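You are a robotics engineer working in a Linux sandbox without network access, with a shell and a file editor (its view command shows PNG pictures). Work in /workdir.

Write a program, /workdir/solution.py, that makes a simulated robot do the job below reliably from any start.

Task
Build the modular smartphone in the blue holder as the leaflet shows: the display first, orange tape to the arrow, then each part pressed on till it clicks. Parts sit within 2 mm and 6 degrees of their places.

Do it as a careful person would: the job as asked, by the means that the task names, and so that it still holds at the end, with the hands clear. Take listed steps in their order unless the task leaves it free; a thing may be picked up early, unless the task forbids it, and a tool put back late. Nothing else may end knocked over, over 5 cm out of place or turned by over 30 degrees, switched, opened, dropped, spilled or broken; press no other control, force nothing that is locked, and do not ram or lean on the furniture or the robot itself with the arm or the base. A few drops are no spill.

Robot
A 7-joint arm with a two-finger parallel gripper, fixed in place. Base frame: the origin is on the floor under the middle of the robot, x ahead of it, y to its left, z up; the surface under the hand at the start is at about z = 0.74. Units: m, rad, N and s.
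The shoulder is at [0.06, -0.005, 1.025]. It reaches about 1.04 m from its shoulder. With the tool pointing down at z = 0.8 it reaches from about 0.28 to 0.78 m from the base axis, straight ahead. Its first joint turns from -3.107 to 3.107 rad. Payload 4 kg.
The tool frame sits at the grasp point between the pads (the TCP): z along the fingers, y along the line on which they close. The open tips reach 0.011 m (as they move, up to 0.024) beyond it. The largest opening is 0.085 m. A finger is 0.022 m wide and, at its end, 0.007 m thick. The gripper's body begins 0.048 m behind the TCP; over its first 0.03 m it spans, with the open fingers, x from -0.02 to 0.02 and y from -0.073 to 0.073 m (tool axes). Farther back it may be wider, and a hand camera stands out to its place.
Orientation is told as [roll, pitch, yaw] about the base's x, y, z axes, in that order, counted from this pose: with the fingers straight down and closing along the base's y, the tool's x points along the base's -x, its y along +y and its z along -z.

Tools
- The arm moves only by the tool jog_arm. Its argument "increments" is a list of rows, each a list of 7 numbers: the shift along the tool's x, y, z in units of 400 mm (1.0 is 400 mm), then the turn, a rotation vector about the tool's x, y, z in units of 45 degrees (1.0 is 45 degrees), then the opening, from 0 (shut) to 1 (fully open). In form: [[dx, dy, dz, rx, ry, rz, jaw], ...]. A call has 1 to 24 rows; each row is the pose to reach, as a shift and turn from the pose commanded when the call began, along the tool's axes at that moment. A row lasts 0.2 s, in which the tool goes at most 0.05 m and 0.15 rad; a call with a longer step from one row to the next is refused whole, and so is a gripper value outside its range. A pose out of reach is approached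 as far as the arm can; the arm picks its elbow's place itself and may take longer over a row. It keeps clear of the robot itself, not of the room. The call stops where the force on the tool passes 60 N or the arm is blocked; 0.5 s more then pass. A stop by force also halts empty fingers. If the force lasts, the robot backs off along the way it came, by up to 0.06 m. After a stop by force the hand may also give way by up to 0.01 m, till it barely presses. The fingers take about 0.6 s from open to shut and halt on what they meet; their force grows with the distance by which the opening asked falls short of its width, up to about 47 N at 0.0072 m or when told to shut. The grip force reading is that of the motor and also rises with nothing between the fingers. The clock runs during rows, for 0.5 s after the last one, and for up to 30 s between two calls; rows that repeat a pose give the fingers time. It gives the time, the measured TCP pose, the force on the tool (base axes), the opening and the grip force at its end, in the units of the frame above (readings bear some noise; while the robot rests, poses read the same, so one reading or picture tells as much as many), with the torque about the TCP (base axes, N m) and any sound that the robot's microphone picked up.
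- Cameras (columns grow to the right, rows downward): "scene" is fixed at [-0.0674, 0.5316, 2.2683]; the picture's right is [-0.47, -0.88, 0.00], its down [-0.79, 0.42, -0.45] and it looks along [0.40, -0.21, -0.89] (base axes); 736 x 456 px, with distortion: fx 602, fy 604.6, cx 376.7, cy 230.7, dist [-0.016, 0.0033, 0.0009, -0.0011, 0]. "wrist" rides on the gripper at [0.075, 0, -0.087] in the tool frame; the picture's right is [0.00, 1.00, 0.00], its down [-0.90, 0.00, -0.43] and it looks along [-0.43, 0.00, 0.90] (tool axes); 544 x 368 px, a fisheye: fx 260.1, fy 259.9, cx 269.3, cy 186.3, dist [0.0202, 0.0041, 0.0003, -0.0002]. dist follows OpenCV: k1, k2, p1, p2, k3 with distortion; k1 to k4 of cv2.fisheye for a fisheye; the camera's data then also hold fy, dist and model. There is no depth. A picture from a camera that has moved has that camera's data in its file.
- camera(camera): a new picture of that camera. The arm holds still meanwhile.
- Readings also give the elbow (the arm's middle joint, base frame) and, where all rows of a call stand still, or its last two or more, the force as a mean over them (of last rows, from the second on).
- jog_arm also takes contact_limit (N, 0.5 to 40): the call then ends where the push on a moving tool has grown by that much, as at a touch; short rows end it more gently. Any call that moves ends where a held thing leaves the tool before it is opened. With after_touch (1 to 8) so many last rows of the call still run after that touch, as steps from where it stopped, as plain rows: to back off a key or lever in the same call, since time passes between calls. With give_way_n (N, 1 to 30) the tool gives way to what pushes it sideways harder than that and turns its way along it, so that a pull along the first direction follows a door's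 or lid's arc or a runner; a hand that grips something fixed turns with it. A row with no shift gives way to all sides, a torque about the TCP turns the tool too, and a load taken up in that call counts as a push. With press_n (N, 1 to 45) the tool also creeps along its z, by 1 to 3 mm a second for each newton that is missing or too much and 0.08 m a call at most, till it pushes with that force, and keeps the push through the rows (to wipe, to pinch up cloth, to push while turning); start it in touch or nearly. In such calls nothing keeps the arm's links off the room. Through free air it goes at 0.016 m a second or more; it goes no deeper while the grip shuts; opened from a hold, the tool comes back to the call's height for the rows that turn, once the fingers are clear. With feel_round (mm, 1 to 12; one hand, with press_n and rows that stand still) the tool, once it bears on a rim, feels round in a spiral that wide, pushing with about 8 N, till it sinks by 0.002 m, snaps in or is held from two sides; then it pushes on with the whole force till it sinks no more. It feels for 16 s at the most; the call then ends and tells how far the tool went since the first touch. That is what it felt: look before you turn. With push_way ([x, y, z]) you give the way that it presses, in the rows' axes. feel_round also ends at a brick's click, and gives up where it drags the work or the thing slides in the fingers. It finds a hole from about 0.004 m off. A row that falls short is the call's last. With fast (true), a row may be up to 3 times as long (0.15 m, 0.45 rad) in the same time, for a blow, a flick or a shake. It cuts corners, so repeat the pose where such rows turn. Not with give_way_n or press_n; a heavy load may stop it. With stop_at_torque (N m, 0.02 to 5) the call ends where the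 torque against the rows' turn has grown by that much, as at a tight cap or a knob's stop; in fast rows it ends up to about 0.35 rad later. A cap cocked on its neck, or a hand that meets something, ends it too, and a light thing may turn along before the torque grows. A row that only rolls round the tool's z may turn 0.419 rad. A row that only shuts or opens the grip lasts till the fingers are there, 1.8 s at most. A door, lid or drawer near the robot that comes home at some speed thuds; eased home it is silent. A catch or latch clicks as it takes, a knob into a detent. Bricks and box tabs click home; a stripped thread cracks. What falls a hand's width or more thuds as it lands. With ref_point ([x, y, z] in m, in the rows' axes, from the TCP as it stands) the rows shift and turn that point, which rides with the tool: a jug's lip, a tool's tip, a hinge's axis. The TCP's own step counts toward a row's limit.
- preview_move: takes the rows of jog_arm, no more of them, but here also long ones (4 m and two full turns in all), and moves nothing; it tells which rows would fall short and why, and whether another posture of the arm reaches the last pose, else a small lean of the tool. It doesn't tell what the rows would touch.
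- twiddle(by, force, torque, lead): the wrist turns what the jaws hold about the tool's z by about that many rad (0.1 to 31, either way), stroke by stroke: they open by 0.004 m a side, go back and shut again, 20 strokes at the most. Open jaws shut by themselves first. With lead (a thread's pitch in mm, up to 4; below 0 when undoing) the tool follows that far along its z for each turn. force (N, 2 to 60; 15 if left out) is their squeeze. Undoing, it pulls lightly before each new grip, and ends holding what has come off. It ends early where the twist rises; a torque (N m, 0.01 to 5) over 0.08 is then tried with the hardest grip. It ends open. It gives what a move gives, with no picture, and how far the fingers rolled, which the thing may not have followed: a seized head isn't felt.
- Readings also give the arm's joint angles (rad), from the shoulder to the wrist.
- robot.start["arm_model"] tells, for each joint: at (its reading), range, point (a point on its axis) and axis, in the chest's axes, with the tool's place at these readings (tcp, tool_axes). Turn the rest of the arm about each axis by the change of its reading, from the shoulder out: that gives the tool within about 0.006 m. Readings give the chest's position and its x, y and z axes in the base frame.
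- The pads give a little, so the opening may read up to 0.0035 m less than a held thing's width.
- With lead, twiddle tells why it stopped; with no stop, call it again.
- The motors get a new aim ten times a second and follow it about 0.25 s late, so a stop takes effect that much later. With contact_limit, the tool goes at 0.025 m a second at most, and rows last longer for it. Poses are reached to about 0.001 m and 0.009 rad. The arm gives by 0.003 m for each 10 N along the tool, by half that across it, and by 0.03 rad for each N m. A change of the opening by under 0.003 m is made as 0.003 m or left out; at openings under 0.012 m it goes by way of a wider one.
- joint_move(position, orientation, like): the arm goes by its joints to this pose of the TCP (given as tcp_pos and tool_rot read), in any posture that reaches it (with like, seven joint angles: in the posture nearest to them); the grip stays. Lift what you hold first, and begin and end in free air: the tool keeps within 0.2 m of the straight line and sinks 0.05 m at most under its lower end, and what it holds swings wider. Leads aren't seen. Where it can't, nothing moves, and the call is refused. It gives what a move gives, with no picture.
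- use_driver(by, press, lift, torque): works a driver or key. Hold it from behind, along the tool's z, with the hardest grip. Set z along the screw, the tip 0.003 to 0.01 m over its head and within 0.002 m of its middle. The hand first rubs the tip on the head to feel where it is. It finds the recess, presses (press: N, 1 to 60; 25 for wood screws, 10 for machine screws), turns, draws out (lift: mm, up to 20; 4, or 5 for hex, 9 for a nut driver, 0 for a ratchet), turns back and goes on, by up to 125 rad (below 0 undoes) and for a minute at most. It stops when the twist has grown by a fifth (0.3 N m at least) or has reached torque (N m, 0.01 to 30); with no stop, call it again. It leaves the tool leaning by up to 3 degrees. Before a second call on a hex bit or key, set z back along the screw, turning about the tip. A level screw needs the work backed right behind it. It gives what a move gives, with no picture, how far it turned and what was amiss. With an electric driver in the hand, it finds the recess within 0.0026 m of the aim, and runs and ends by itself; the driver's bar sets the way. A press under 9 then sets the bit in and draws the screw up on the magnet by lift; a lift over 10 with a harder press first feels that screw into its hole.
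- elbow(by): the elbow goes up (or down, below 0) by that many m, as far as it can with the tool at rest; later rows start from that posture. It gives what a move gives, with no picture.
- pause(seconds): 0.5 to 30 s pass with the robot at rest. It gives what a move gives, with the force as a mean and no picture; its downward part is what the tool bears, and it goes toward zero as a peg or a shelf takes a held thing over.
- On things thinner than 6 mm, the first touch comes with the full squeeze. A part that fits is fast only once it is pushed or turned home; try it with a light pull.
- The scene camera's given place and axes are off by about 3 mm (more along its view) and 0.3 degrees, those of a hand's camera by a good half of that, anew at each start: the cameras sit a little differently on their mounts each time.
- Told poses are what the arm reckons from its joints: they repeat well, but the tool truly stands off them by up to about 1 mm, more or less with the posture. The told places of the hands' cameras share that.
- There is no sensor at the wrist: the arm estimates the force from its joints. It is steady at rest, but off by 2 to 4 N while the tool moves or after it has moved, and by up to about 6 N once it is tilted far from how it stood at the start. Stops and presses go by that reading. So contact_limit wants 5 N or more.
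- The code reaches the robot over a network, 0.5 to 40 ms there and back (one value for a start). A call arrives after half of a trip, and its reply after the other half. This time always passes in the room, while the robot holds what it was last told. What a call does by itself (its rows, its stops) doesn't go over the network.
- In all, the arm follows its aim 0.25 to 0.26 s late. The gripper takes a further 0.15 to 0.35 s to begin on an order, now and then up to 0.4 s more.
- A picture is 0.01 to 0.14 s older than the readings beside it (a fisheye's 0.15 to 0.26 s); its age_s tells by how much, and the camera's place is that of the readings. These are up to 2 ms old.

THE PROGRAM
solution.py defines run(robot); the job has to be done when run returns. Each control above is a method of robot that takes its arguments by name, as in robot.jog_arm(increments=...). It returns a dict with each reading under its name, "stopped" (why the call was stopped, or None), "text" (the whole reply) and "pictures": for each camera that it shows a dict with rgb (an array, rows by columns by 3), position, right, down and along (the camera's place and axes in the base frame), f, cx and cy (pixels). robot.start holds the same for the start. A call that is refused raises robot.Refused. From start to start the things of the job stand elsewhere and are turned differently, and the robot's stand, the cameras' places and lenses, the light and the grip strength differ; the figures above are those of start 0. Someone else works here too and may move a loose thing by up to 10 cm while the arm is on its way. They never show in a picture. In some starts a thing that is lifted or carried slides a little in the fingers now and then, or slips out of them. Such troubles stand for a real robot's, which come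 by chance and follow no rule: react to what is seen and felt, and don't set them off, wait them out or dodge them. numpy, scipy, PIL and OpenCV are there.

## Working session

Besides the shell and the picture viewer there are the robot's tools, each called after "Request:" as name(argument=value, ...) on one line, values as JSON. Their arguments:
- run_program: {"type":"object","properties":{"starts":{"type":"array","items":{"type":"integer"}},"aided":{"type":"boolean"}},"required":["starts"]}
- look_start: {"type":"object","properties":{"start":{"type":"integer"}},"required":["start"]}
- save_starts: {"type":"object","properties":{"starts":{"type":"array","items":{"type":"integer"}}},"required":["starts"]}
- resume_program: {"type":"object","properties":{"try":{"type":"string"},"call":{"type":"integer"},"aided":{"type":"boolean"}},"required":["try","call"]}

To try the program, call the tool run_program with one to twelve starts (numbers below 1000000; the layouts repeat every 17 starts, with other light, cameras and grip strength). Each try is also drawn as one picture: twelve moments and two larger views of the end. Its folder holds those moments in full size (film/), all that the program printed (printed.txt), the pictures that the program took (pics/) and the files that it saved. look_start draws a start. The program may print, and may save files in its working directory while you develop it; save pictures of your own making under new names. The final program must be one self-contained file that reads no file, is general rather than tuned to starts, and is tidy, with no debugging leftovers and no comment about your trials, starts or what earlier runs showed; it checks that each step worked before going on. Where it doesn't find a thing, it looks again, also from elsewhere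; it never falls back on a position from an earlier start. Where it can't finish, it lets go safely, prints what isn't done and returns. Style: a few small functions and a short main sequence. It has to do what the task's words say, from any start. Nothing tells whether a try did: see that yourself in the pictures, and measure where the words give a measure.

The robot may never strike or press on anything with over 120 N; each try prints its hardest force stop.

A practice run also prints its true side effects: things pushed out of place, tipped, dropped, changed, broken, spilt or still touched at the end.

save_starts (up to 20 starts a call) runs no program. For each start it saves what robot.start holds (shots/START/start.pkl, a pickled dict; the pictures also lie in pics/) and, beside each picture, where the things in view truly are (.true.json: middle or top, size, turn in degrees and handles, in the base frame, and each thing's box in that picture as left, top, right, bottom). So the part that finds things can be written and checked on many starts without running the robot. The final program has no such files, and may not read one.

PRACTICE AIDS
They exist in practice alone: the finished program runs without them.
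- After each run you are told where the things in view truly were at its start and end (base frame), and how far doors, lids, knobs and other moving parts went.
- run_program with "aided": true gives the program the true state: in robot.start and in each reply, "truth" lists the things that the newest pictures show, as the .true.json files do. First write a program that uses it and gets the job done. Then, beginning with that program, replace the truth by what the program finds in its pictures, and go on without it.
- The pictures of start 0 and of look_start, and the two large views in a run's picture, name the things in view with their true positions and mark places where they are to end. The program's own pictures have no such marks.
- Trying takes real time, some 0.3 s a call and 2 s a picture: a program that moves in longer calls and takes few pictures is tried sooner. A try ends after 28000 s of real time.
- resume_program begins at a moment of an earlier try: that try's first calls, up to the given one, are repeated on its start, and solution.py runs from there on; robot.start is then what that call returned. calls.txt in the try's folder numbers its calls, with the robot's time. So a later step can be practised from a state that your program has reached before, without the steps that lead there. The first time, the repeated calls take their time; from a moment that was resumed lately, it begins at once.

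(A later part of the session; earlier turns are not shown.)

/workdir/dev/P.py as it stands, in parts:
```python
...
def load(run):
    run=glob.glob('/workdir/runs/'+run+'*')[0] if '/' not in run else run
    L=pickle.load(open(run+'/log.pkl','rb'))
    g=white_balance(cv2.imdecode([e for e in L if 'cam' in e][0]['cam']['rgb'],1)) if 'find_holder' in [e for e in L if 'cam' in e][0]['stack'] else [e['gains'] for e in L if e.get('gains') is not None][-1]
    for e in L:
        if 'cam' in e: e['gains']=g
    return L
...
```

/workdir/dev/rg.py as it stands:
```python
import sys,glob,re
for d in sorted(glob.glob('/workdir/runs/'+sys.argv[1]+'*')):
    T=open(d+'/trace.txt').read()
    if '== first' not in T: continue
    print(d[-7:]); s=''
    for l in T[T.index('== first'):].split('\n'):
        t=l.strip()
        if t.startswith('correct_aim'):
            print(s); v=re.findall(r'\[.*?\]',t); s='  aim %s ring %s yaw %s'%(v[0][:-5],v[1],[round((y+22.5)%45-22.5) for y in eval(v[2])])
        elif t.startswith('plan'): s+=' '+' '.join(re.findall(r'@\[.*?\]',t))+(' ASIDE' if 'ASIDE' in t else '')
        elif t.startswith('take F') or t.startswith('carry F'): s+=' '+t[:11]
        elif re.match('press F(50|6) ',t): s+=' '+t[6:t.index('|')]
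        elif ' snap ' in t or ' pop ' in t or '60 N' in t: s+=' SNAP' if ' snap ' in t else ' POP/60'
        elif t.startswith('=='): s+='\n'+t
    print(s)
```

View /workdir/view/leaf0.png

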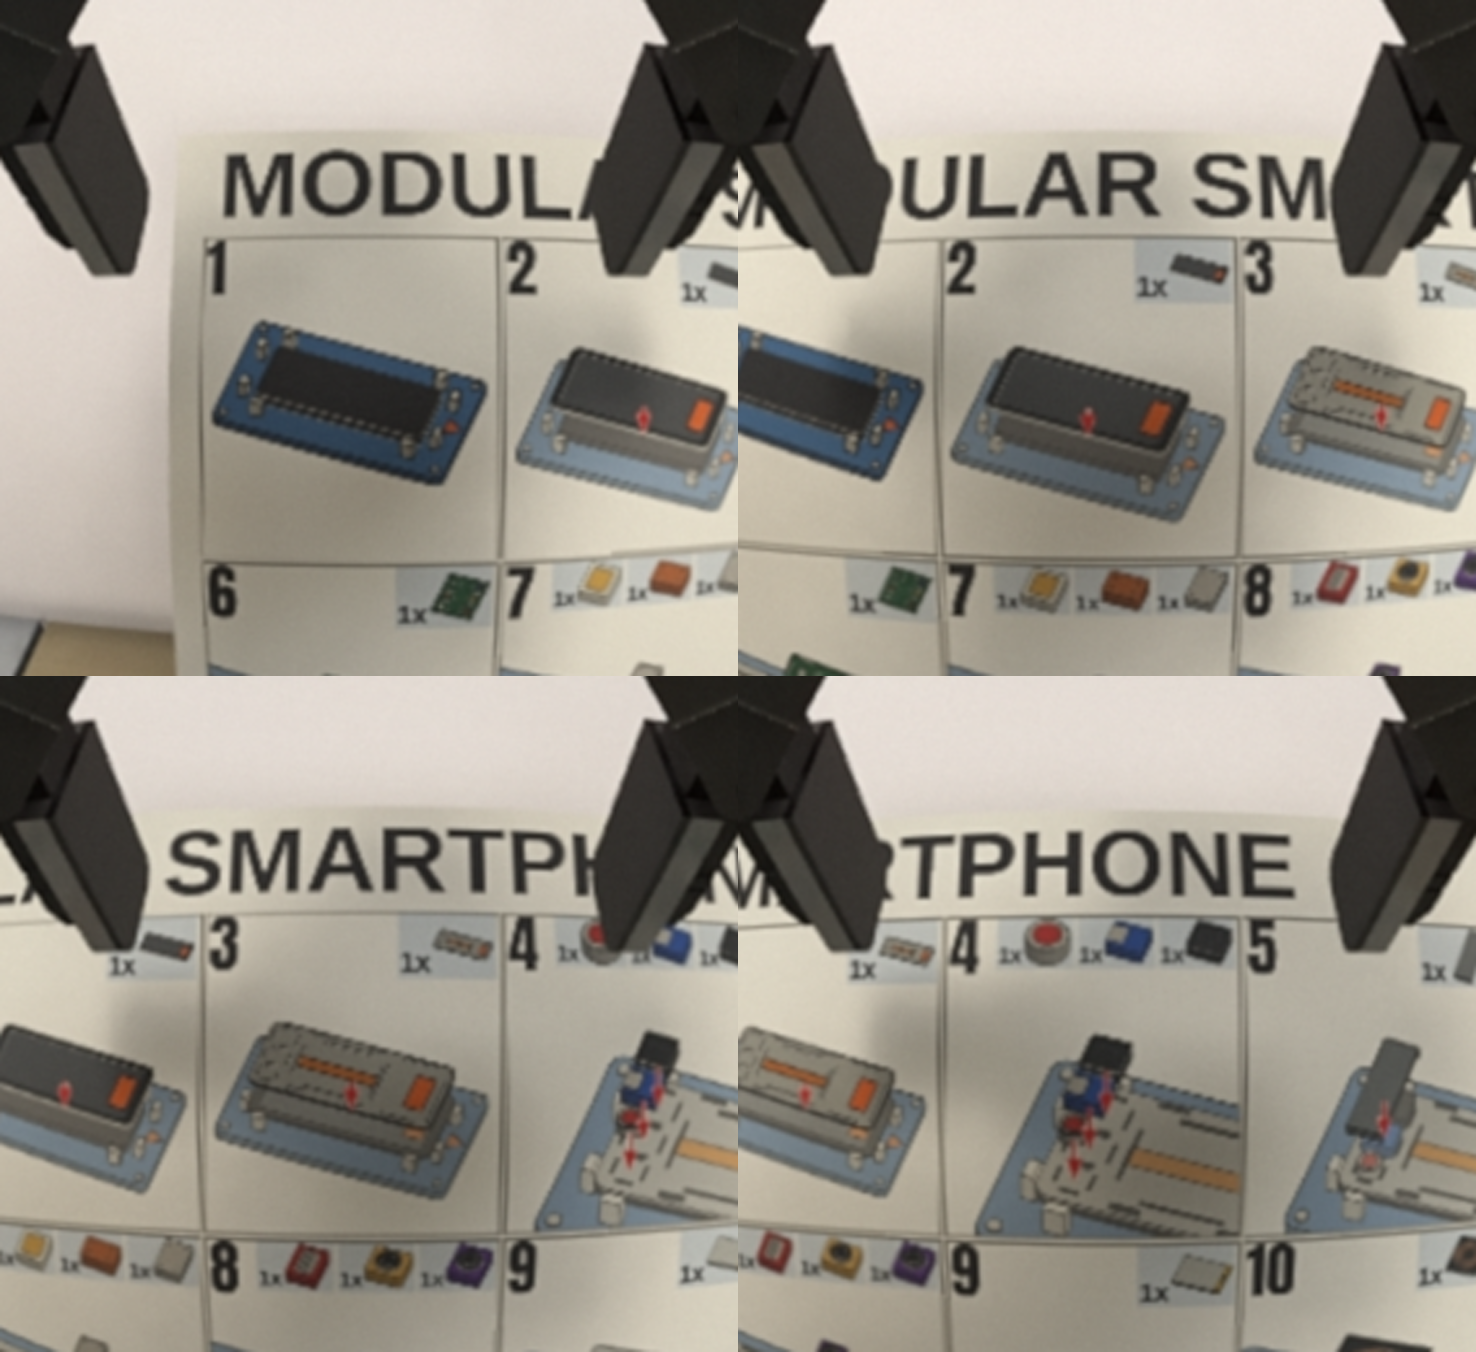

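```bash
cd /workdir && cat dev/P.py; grep -n "ring\|bezel" shots/0/*.true.json | head; ls shots | head -30; python - <<'E'
import json,glob
for f in sorted(glob.glob('/workdir/shots/0/**/*.true.json',recursive=True))[:1]:
    d=json.load(open(f))
    T=d if isinstance(d,list) else d.get('things',d)
    for t in T: print(t)
E
```

```text
import glob,pickle,time,sys
sys.path.insert(0,'/workdir/dev')
for f in sorted(glob.glob('/workdir/src/[a-z]_*.py')): exec(compile(open(f).read(),f,'exec'))
np.set_printoptions(suppress=True,precision=2,linewidth=220)
NAMES=['display module','core frame','vibration motor','charging port module','speaker module','module bracket','logic board','sim holder','radio shield','processor shield','earpiece module','zoom camera','wide camera','slim battery','charging coil','teal back shell','camera bezel','lens ring','lens ring']
def save(name, im): cv2.imwrite('/workdir/view/' + name, np.ascontiguousarray(np.clip(im,0,255).astype(np.uint8)[..., ::-1]))
def sheet(ims,n,name='a.png'):
    ims=list(ims)
    while len(ims)%n: ims.append(ims[0]*0)
    save(name,np.vstack([np.hstack(ims[i:i+n]) for i in range(0,len(ims),n)]))
def overlay(pic,shape,pose,size=240,label=''):
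    e=shape.edges[in_view(shape.edges,(pic.eye-pose.centre)@pose.axes)]
    q=pic.project(pose.place(e[:,:3])); c=(q.max(0)+q.min(0))/2; k=size/((q.max(0)-q.min(0)).max()*1.15+10)
    M=np.array([[k,0,size/2-k*c[0]],[0,k,size/2-k*c[1]]])
    im=np.clip(cv2.warpAffine(pic.rgb,M,(size,size),flags=cv2.INTER_CUBIC),0,255).astype(np.uint8)
    for p in q@M[:,:2].T+M[:,2]: cv2.circle(im,tuple(np.int32(p*8)),10,(255,0,255),-1,cv2.LINE_AA,3)
    cv2.putText(im,label,(2,12),0,0.42,(255,255,0),1,cv2.LINE_AA)
    return im
def load(run):
    run=glob.glob('/workdir/runs/'+run+'*')[0] if '/' not in run else run
    L=pickle.load(open(run+'/log.pkl','rb'))
    g=white_balance(cv2.imdecode([e for e in L if 'cam' in e][0]['cam']['rgb'],1)) if 'find_holder' in [e for e in L if 'cam' in e][0]['stack'] else [e['gains'] for e in L if e.get('gains') is not None][-1]
    for e in L:
        if 'cam' in e: e['gains']=g
    return L
def pic(e,mount=None):
    c=dict(e['cam'],rgb=cv2.imdecode(e['cam']['rgb'],1))
    return Picture(c,e['mount'] if mount is None else mount,e['gains'],e['width'])
def cams(L,fn=None,part=None):
    return [e for e in L if 'cam' in e and (fn is None or (e['stack'] and e['stack'][-1]==fn)) and (part is None or e['part']==part)]
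class FakeHand: pass

def ortho(pics,c,xr=(-0.3,0.24),yr=(-0.48,0.48),res=0.001,z=0.748):
    xs=np.arange(xr[1],xr[0],-res); ys=np.arange(yr[1],yr[0],-res)
    X,Y=np.meshgrid(xs,ys,indexing='ij'); P=np.stack([X+c[0],Y+c[1],0*X+z],-1)
    best=np.full(X.shape,9.); out=np.zeros(X.shape+(3,),np.float32)
    for p in pics:
        q=np.float32(p.project(P)); ok=p.clear[p.cells(P)]; d=np.linalg.norm(P-p.eye,axis=-1); d[~ok]=9
        m=d<best; out[m]=cv2.remap(p.rgb,q,None,cv2.INTER_CUBIC)[m]; best[m]=d[m]
    return out
def holder_of(run):
    import re
    l=[l for l in open(glob.glob('/workdir/runs/'+run+'*')[0]+'/trace.txt') if 'fit_mount' in l][-1]
    v=[float(x) for x in re.findall(r'-?[\d.]+',l)[:4]]
    return Pose(np.array(v[:3])*1e-3+UP*0.008,about('z',np.radians(v[3])))
0
1
10
11
12
13
14
15
16
2
3
4
5
6
7
8
9
{'name': 'display module', 'centre': [0.536, 0.43, 0.753], 'size': [0.134, 0.06, 0.003], 'yaw': -88.0, 'tilt': 0, 'foot_top_z': [0.752, 0.755], 'box': [276, 275, 329, 315]}
{'name': 'core frame', 'centre': [0.631, 0.434, 0.754], 'size': [0.134, 0.06, 0.005], 'yaw': -88.0, 'tilt': 0, 'foot_top_z': [0.752, 0.757], 'box': [261, 247, 312, 286]}
{'name': 'speaker module', 'centre': [0.6, 0.082, 0.755], 'size': [0.016, 0.016, 0.006], 'yaw': -90.0, 'tilt': 0, 'foot_top_z': [0.752, 0.758], 'box': [401, 217, 407, 225]}
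{'name': 'charging port module', 'centre': [0.6, 0.03, 0.755], 'size': [0.016, 0.014, 0.006], 'yaw': -90.0, 'tilt': 0, 'foot_top_z': [0.752, 0.758], 'box': [416, 210, 423, 217]}
{'name': 'vibration motor', 'centre': [0.601, -0.022, 0.755], 'size': [0.012, 0.012, 0.006], 'yaw': -90.0, 'tilt': 0, 'foot_top_z': [0.752, 0.758]}
{'name': 'module bracket', 'centre': [0.776, -0.072, 0.754], 'size': [0.018, 0.053, 0.005], 'yaw': -90.0, 'tilt': 0, 'foot_top_z': [0.752, 0.757], 'box': [413, 146, 427, 163]}
{'name': 'logic board', 'centre': [0.541, 0.316, 0.753], 'size': [0.041, 0.052, 0.003], 'yaw': -88.0, 'tilt': 0, 'foot_top_z': [0.752, 0.755], 'box': [329, 264, 351, 285]}
{'name': 'processor shield', 'centre': [0.601, -0.074, 0.754], 'size': [0.012, 0.018, 0.005], 'yaw': -90.0, 'tilt': 0, 'foot_top_z': [0.752, 0.757], 'box': [447, 195, 453, 202]}
{'name': 'radio shield', 'centre': [0.655, 0.082, 0.754], 'size': [0.012, 0.009, 0.005], 'yaw': -90.0, 'tilt': 0, 'foot_top_z': [0.752, 0.757]}
{'name': 'sim holder', 'centre': [0.655, 0.031, 0.754], 'size': [0.012, 0.014, 0.005], 'yaw': -90.0, 'tilt': 0, 'foot_top_z': [0.752, 0.757], 'box': [407, 196, 413, 202]}
{'name': 'wide camera', 'centre': [0.656, -0.021, 0.754], 'size': [0.012, 0.014, 0.005], 'yaw': -90.0, 'tilt': 0, 'foot_top_z': [0.752, 0.757], 'box': [422, 188, 428, 194]}
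{'name': 'zoom camera', 'centre': [0.656, -0.074, 0.754], 'size': [0.012, 0.011, 0.005], 'yaw': -90.0, 'tilt': 0, 'foot_top_z': [0.752, 0.757]}
{'name': 'earpiece module', 'centre': [0.71, 0.083, 0.754], 'size': [0.012, 0.016, 0.005], 'yaw': -90.0, 'tilt': 0, 'foot_top_z': [0.752, 0.757], 'box': [382, 188, 388, 195]}
{'name': 'slim battery', 'centre': [0.636, 0.32, 0.755], 'size': [0.056, 0.042, 0.006], 'yaw': -88.0, 'tilt': 0, 'foot_top_z': [0.752, 0.758], 'box': [311, 237, 335, 258]}
{'name': 'charging coil', 'centre': [0.731, 0.324, 0.754], 'size': [0.04, 0.046, 0.005], 'yaw': -88.0, 'tilt': 0, 'foot_top_z': [0.752, 0.757], 'box': [297, 212, 317, 231]}
{'name': 'teal back shell', 'centre': [0.726, 0.437, 0.755], 'size': [0.134, 0.06, 0.01], 'yaw': -88.0, 'tilt': 0, 'foot_top_z': [0.75, 0.76], 'box': [245, 221, 297, 259]}grep: shots/0/*.true.json: No such file or directory
```

View /workdir/view/leaf2.png

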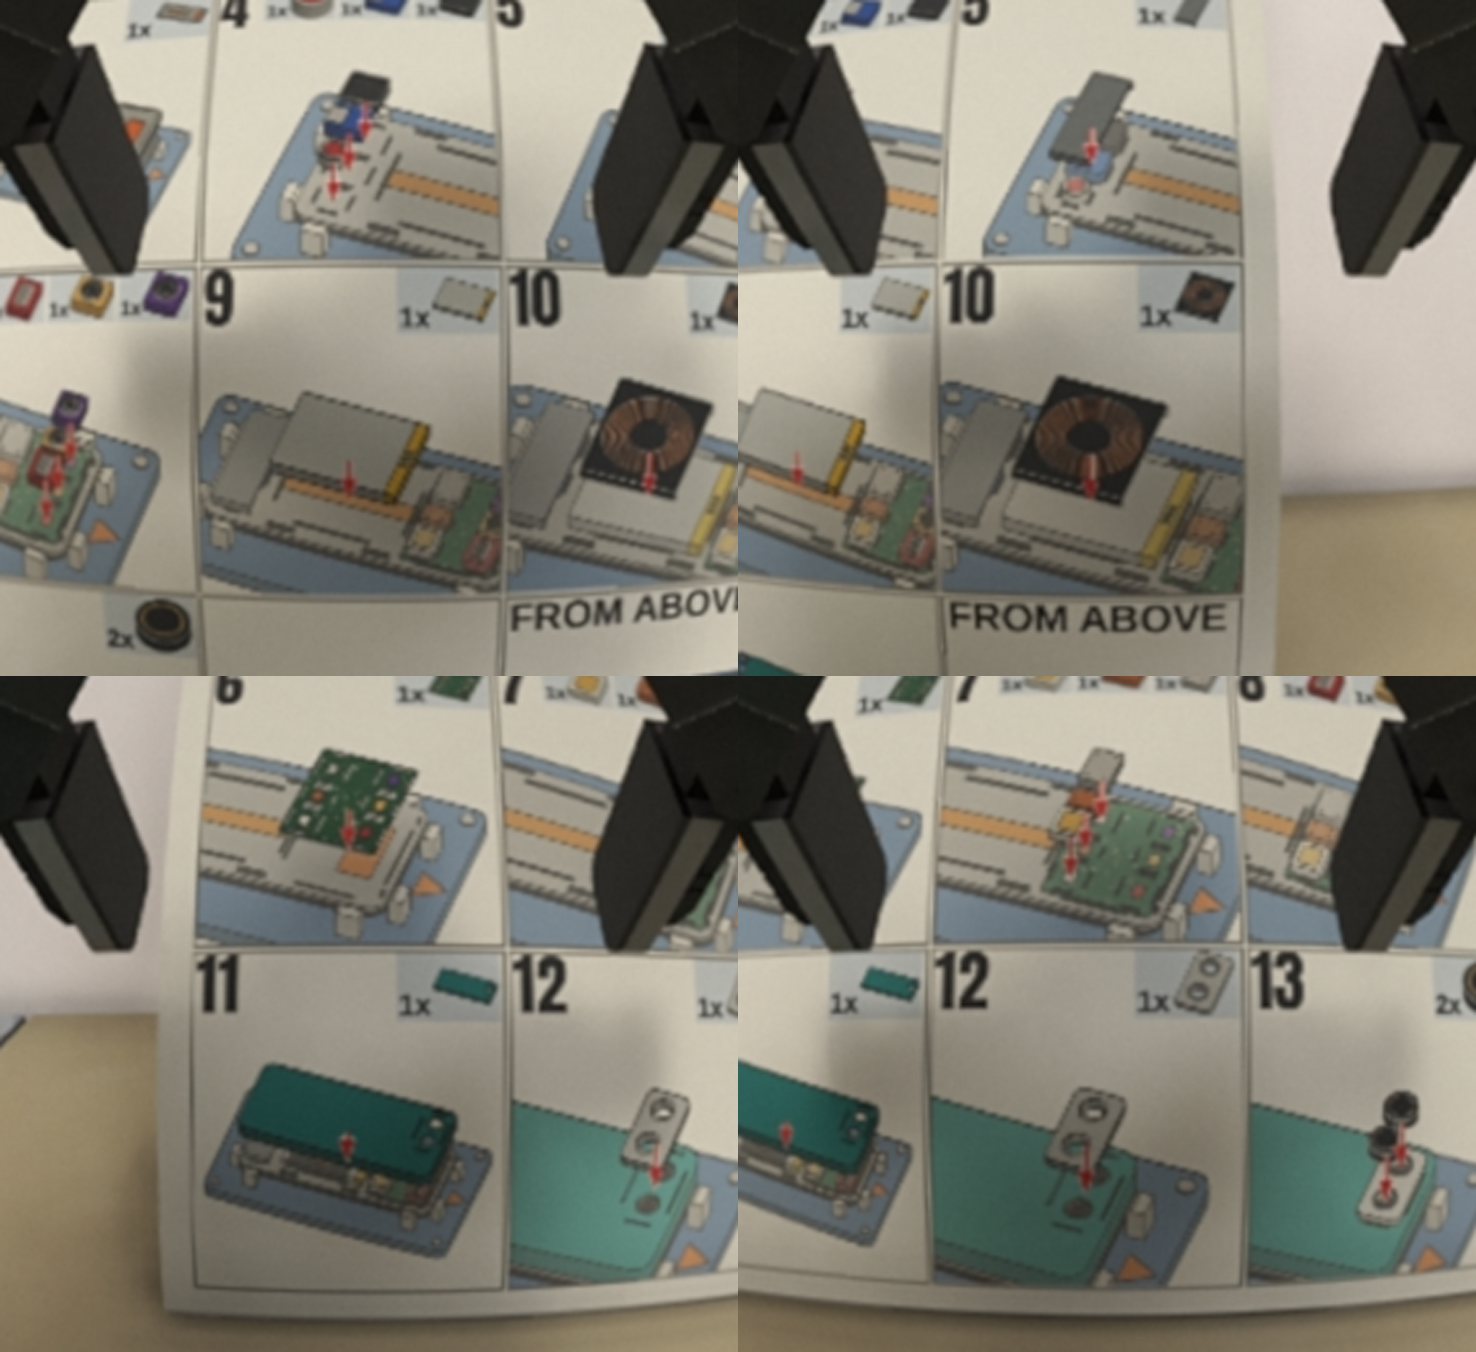

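```bash
cd /workdir && export OMP_NUM_THREADS=1; python dev/rg.py 038_start52 | tr -s ' ' | cut -c1-200; python dev/rg.py 038_start50 | tr -s ' ' | cut -c1-200; grep -n -B6 -A2 "snap" runs/038_start52/trace.txt | tail -50 | tr -s ' ' | cut -c1-230
```

```text
start52

== first lens ring #865 t=1034
 aim [0. 0 ring [-86.2 16.7 -33.6] yaw [] @[57, 155] @[-33, 335] ASIDE
 aim [0. 0 ring [-120.1 53.5 -32.9] yaw [] @[57, 138] @[-33, 335] ASIDE
 aim [0. 0 ring [-130.2 54.3 -29.1] yaw [] @[0, 155] @[57, 245] ASIDE
 aim [0. 0 ring [-127.9 50.7 -33.1] yaw [] @[0, 187] @[0, 180]
 aim [0.1 0. ring [-0.2 0.2 1.8] yaw [] F6 -> 1.1 F50 -> 0.3 @[0, 187] @[0, 180]
 aim [0.1 0.2 ring [0.4 0.1 2. ] yaw [] F6 -> 1.1 F50 -> 0.2 @[0, 187] @[0, 180]
 aim [-0.1 0.2 ring [0.9 0.6 2.2] yaw [] F6 -> 1.1 F50 -> 0.1 @[0, 187] @[0, 180]
 aim [0.1 0.4 ring [-0.3 0.4 2. ] yaw [] F6 -> 1.1 F50 -> 0.2 @[0, 187] @[0, 180]
 aim [0.2 0.6 ring [0. 0.5 1.9] yaw [] F6 -> 1.3 F50 -> 0.3 @[0, 187] @[0, 180]
 aim [0.3 0.8 ring [-0.1 0.6 2. ] yaw [] F6 -> 1.0 F50 -> 0.1 @[0, 187] @[0, 180]
 aim [0.1 0.8 ring [1.1 0.8 2.1] yaw [] F6 -> 1.2 F50 -> 0.4 @[0, 187] @[0, 180]
 aim [0.3 0.8 ring [-0.3 0.9 2.1] yaw [] F6 -> 1.1 F50 -> 0.3 @[0, 187] @[0, 180]
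 aim [0.2 0.7 ring [0.7 1.2 2. ] yaw [] F6 -> 1.2 F50 -> 0.4 @[0, 187] @[0, 180]
 aim [0.4 0.8 ring [-0.2 1. 2.2] yaw [] F6 -> 1.2 F50 -> 0.4 @[0, 187] @[0, 180]
 aim [0.2 0.8 ring [0.8 0.9 1.9] yaw [] F6 -> 1.3 SNAP F50 -> 0.0 
== second lens ring #1700 t=1994
 aim [0.2 0.8 ring [ 99.8 -4.5 -32.9] yaw [] @[0, 277] @[0, 180]
 aim [0.4 0.8 ring [-0.2 1.1 1.9] yaw [] F6 -> 0.8 F50 -> 0.2 @[10, 322] @[10, 180]
 aim [0.5 0.9 ring [0.2 0.8 2. ] yaw [] F6 -> 0.9 F50 -> 0.3 @[10, 277] @[10, 180] take False 
 aim [0.5 0.9 ring [ 0.6 15.1 -1.1] yaw [] @[0, 248] @[0, 245] ASIDE take False 
 aim [0.5 0.9 ring [ 0.5 15.2 -1.2] yaw [] @[0, 140] @[0, 245] ASIDE take False 
 aim [0.5 0.9 ring [ 0.1 16.8 1.7] yaw [] @[0, 230] @[57, 245] ASIDE
 aim [0.5 0.9 ring [-111.3 55.3 -32.8] yaw [] @[0, 232] @[0, 180]
 aim [0.4 0.9 ring [0.7 0.9 2. ] yaw [] F6 -> 1.1 F50 -> 0.5 @[10, 322] @[10, 180]
 aim [0.5 0.8 ring [0.4 1.3 1.9] yaw [] F6 -> 1.1 F50 -> 0.3 @[10, 322] @[10, 180]
 aim [0.7 0.9 ring [0. 0.9 1.7] yaw [] F6 -> 1.0 F50 -> 0.5 @[10, 322] @[10, 180]
 aim [0.9 0.8 ring [-0. 1.2 1.9] yaw [] F6 -> 1.0 F50 -> 0.4 @[10, 322] @[10, 180]
 aim [1.2 0.9 ring [-0.1 1. 2. ] yaw [] F6 -> 1.0 F50 -> 0.3 @[10, 277] @[10, 180] take False 
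 aim [1.3 0.9 ring [0.4 1.2 2.1] yaw [] F6 -> 1.1 SNAP F50 -> -0.3 
start50

== first lens ring #861 t=1010
 aim [0. 0 ring [-124.2 0.9 -33. ] yaw [-10] @[0, 278] @[0, 180]
 aim [0.2 0. ring [0.3 0.3 2. ] yaw [-17] F6 -> 0.8 F50 -> 0.1 @[0, 188] @[0, 180]
 aim [0.3 0.1 ring [0.6 0.4 1.9] yaw [19] F6 -> 1.0 F50 -> 0.2 @[0, 188] @[0, 180]
 aim [0.3 0.2 ring [0.3 0.4 1.9] yaw [12] F6 -> 1.0 F50 -> 0.1 @[0, 188] @[0, 180]
 aim [0.1 0.3 ring [1.1 0.4 1.8] yaw [5] F6 -> 0.9 F50 -> 0.1 @[0, 188] @[0, 180]
 aim [0. 0.3 ring [1. 0.7 2. ] yaw [-3] F6 -> 0.9 F50 -> 0.3 @[0, 188] @[0, 180]
 aim [0.2 0.3 ring [-0.1 0.3 2. ] yaw [-14] F6 -> 0.9 F50 -> 0.1 @[0, 188] @[0, 180]
 aim [0.5 0.3 ring [-0.3 0.8 1.9] yaw [-20] F6 -> 0.8 F50 -> 0.1 @[0, 188] @[0, 180]
 aim [0.5 0.3 ring [ 36.6 -11.3 -25.5] yaw [] @[0, 178] @[57, 251] ASIDE take False 
 aim [0.5 0.3 ring [ 32.1 -10.3 -35. ] yaw [] @[0, 180] @[57, 251] ASIDE take False 
 aim [0.3 0.2 ring [1. 0.6 1.7] yaw [18] F6 -> 1.0 F50 -> 0.4 @[0, 188] @[0, 180]
 aim [0.4 0.4 ring [0.6 0.4 1.9] yaw [10] F6 -> 1.0 F50 -> 0.1 @[0, 188] @[0, 180]
 aim [0.3 0.3 ring [0.4 0.7 1.9] yaw [-4] F6 -> 0.9 F50 -> 0.1 @[0, 188] @[0, 180]
 aim [0.4 0.5 ring [0.4 0.4 2.1] yaw [-11] F6 -> 0.9 F50 -> 0.3 @[0, 188] @[0, 180]
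 aim [0.4 0.4 ring [0.3 0.6 1.9] yaw [-19] F6 -> 1.0 F50 -> 0.2 @[0, 188] @[0, 180]
123- carry True w 42.1 F 54
124- press F5 -> 1.8 | [0.6 0.1 1.9]2 [-0. -0.2 1.8]3 [-0.1 -0.4 1.8]5 [-0.2 -0.2 2.6]0
125: #717 install/put_in/press t=853 snap [585.3 153.9 785.2] [-1.9, -2.6, 12.8]
126- press F47 -> 0.7 | [0.3 -0.4 1.5]8 [0.1 -0.1 0.7]12 [0.1 -0.1 0.7]12 [0.1 -0.1 0.7]0
127-== charging coil #721 t=859
128- rival_mark 0.09
129- inspect #721 at [660. 271. 756.] -> 0.76 [660.4 270.5 754.1] y90.9 t0 err [0.4 0.5 0.1] y-0.1 (tilt 0)
130- plan [660, 271, 773]@[0, 271] -> [586, 157, 785]@[0, 270] w46 
131- take True e [0.2 0.1 0.6] w 45.7 F 55
132- carry True w 45.7 F 55
133- press F5 -> 1.1 | [-0. 0.5 1.2]1 [-0. 0.5 1.2]2 [0.1 0.5 1.1]4 [-0.1 0.5 1.3]0
134: #765 install/put_in/press t=908 snap [585.5 157.4 786. ] [-0.8, 1.2, 20.3]
135- press F47 -> 0.0 | [0.2 0.5 0.9]13 [0.3 1. 0. ]20 [0.2 0.9 0. ]19 [0.1 0.9 0.1]0
136-== back shell #769 t=914
137- inspect #769 at [659. 385. 754.] -> 0.86 [659. 384.5 754.3] y-89.1 t0 err [ 1. 0.5 -0.7] y-0.1 (tilt 0)
138- plan [659, 383, 772]@[5, 271] -> [586, 143, 783]@[5, 270] w60 
139- take True e [-0.1 -0.3 0.3] w 60.1 F 55
140- carry True w 60.1 F 55
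141- press F5 -> 0.3 | [-0.1 0.3 0.5]0 [0.1 0.3 0.3]1 [0.2 0.3 0.3]4 [0.1 0.3 0.4]0
142: #806 install/put_in/press t=962 snap [585.4 142.2 782.5] [-1.6, -2.3, 32.3]
143- press F47 -> -1.2 | [0.2 0.2 -0. ]29 [0.2 -0.2 -1.2]32 [0.2 -0.2 -1.2]32 [0.3 -0.2 -1.1]0
144-== camera bezel #810 t=968
145- inspect #810 at [643. -47. 755.] -> 0.82 [642.7 -47. 754.1] y98.1 t0 
146- plan [643, -47, 774]@[0, 188] -> [595, 89, 793]@[0, 180] w17 
147- take True e [-0.2 0.2 -0.3] w 16.9 F 32
148- carry True w 16.9 F 31
149- press F5 -> 2.4 | [0.1 0.2 2.7]2 [0. -0. 2.6]4 [0. 0.1 2.4]5 [-0.2 0.1 2.7]1
150- press F6 -> 1.7 | [0.3 -0.4 2. ]2 [0.4 -0.4 1.9]4 [0.4 -0.3 1.7]7 [-0.1 -0.2 2.1]1
151: #862 put_in/press_home/press t=1030 snap [594.3 88.9 798.3] [-0.1, -1.2, 15.3]
152- press F50 -> 0.5 | [0.5 0.2 1.6]12 [0.1 0.1 0.5]15 [0.1 0.1 0.5]15 [0.2 0.2 0.8]2
153-== first lens ring #865 t=1034
--
276- carry True w 13.7 F 37
277- press F5 -> 1.9 | [-0. -0.3 2.4]0 [0.1 -0.3 2. ]4 [0.1 -0.3 1.9]6 [-0. -0.3 2.1]1
278- rival_mark 0.00
279- inspect #1675 at [603. 90. 776.] -> 0.57 [603.7 90.2 777.4] y0.8 t0 
280- correct_aim [0.2 0.8 0. ] ring [0.8 0.9 1.9] true []
281- press F6 -> 1.3 | [0.2 0.1 1.5]2 [0.4 -0. 1.4]4 [0.6 0.1 1.3]7 [-0.1 -0. 1.6]1
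282: #1697 install/press_home/press t=1990 snap [602.2 88.8 801.8] [-1.0, -1.7, 9.8]
283- press F50 -> 0.0 | [0.4 0.1 1.2]6 [0. -0. 0.]9 [0. 0.1 0. ]9 [0.2 0.1 0.3]2
284-== second lens ring #1700 t=1994
--
386- take False e [ 1.1 -0.1 2.8] w 0.0 F 35
387- #2350 install/release t=2747 stopped in row 2: the held thing left the tool; the commanded pose is now the measured one [584.8 95.9 810.4] [-1.7, -0.4, -1.3]
388- rival_mark 0.00
389- inspect #2350 at [587. 90. 778.] -> 0.60 [587.4 90.4 777.6] y-173.6 t0 
390- correct_aim [1.3 0.9 0. ] ring [0.4 1.2 2.1] true []
391- press F6 -> 1.1 | [0.2 0.1 1.3]2 [0.5 0.1 1.1]6 [0.5 0. 1.1]7 [-0.2 -0.2 1.5]0
392: #2374 install/press_home/press t=2776 snap [586.2 88.9 801.5] [-2.5, 0.5, 12.8]
393- press F50 -> -0.3 | [0. -0.2 0.8]10 [0. 0. -0.3]12 [0. 0. -0.3]12 [0. 0. 0.2]0
```

```bash
cd /workdir && cat runs/034_start37/trace.txt | tr -s ' ' | grep -v "take\|plan" | cut -c1-220 | head -40; echo; cat runs/033_start37/trace.txt | tr -s ' ' | grep -v "take\|plan" | cut -c1-200 | head -50
```

```text
 rival_mark 0.00
SEE [0.601, 0.039, 0.777] -13.0 ring [-0.6 -0.1 1.9] bezel [-0.4 0.3 0.2] shell [ 0.4 -0.3 0.3]
 press F5 -> -3.9 | [-0.4 -0.4 -1. ]0 [0.6 0.2 -1.8]0 [-0.3 -0.2 -3.9]0 [-0.3 -0.1 -3.8]0
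 press F5 -> 1.1 | [0.1 0.3 1.2]2 [0.2 0.3 1.1]4 [0.1 0.1 1.1]5 [-0.3 -0. 1.3]1
TRY (-0.6, 0)
 rival_mark 0.00
SEE [0.601, 0.039, 0.777] 0.0 ring [-0.4 -0. 2.2] bezel [-0.2 0.3 0.5] shell [ 0.4 -0.5 0.7]
 press F6 -> 1.0 | [0.5 0.2 1.1]5 [0.3 0.1 1. ]6 [0.4 0.1 1. ]7 [0. -0. 1.4]0
 #74 press_home/press t=1205 snap [601.8 39.6 801.4] [-0.8, -1.5, 22.3]
 press F50 -> -0.6 | [0.9 0.1 0.5]19 [0.3 0.1 -0.6]22 [0.3 0.1 -0.6]22 [0.4 0.2 0.1]2
 rival_mark 0.00
SEE [0.601, 0.04, 0.776] 0.0 ring [-0.3 0.4 0.7] bezel [-0.2 0.5 0.4] shell [ 0.3 -0.1 0.1]

start ([0.601, 0.039, 0.777], -13.0, 0)
6 [ -0.3 -0.1 189.8] [0.3 0.2 0.9] [-1.4, -0.6, 7.1] [-0.38, -0.3, -0.06] 0
6 [ 0.1 -0.2 199.7] [0.4 0.3 0.9] [-0.8, -0.5, 7.1] [-0.14, -0.05, -0.15] 0
6 [ 0.2 0. 210. ] [0.3 0.5 0.9] [0.6, -0.6, 6.4] [-0.02, -0.1, -0.04] 0
 -> ([0.601, 0.04, 0.777], 7.0, 0)
12 [ 0. 0.4 170.1] [ 0.1 -0.6 0.8] [0.4, 0.3, 12.0] [-0.15, -0.06, -0.18] 0
12 [ 0.1 0.1 159.9] [ 0.3 -1. 1.1] [-0.5, -1.3, 11.9] [0.0, 0.1, 0.02] 0
12 [ 0.1 0. 150. ] [ 0.2 -1.3 1.1] [0.2, -1.5, 11.6] [-0.39, 0.03, 0.07] 0
 -> ([0.601, 0.04, 0.777], -8.0, 0)
20 [ 0.1 0.1 190. ] [0.3 0.1 0.8] [-0.2, 0.4, 22.3] [-0.14, 0.07, -0.13] 0
20 [ -0.1 -0.1 199.8] [-0.1 0.7 0.5] [-0.3, 0.5, 22.9] [-0.06, 0.1, -0.03] 0
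20 [ 0. -0.3 209.8] [-0.5 1.4 0.5] [-1.4, 2.0, 24.0] [-0.29, 0.03, -0.07] 0
 -> ([0.602, 0.039, 0.777], 7.0, 0)
45 [ 0. 0.1 170.4] [ 0.3 -0.7 0.6] [-0.2, -0.9, 46.5] [-0.09, 0.1, 0.1] 0
45 [ 0.1 0. 160.2] [ 0.4 -1.4 0.5] [-1.3, -2.0, 46.7] [-0.23, 0.12, 0.28] 0
45 [ 0.1 0.2 150.3] [-0.1 -2.1 0.5] [-0.4, -1.3, 46.9] [-0.15, 0.1, 0.15] 0
 -> ([0.601, 0.04, 0.777], 1.0, 0)
45 [ 0.2 0. 189.6] [0.6 0.5 0.4] [0.7, 0.2, 46.5] [0.02, 0.07, -0.14] 0
45 [ 0.2 0.1 199.8] [0.4 1. 0.4] [-0.2, 1.0, 48.0] [-0.17, 0.01, 0.0] 0
45 [ 0.1 0. 209.5] [0.1 1.6 0.6] [-0.4, 2.0, 48.8] [0.06, 0.13, -0.23] 0
 -> ([0.602, 0.04, 0.777], 7.0, 0)
45 [ 0. 0.4 189.8] [0.2 0.5 0.7] [-0.3, 1.8, 47.9] [-0.14, 0.01, -0.18] 0
45 [ 0. 0.2 200. ] [0.4 1. 0.4] [0.8, 1.7, 48.4] [-0.17, 0.05, -0.1] 0
45 [ 0.1 0. 209.9] [0.3 1.4 0.4] [-0.1, 2.0, 47.8] [-0.18, -0.05, -0.13] 0
 -> ([0.602, 0.039, 0.777], 14.0, 0)
```

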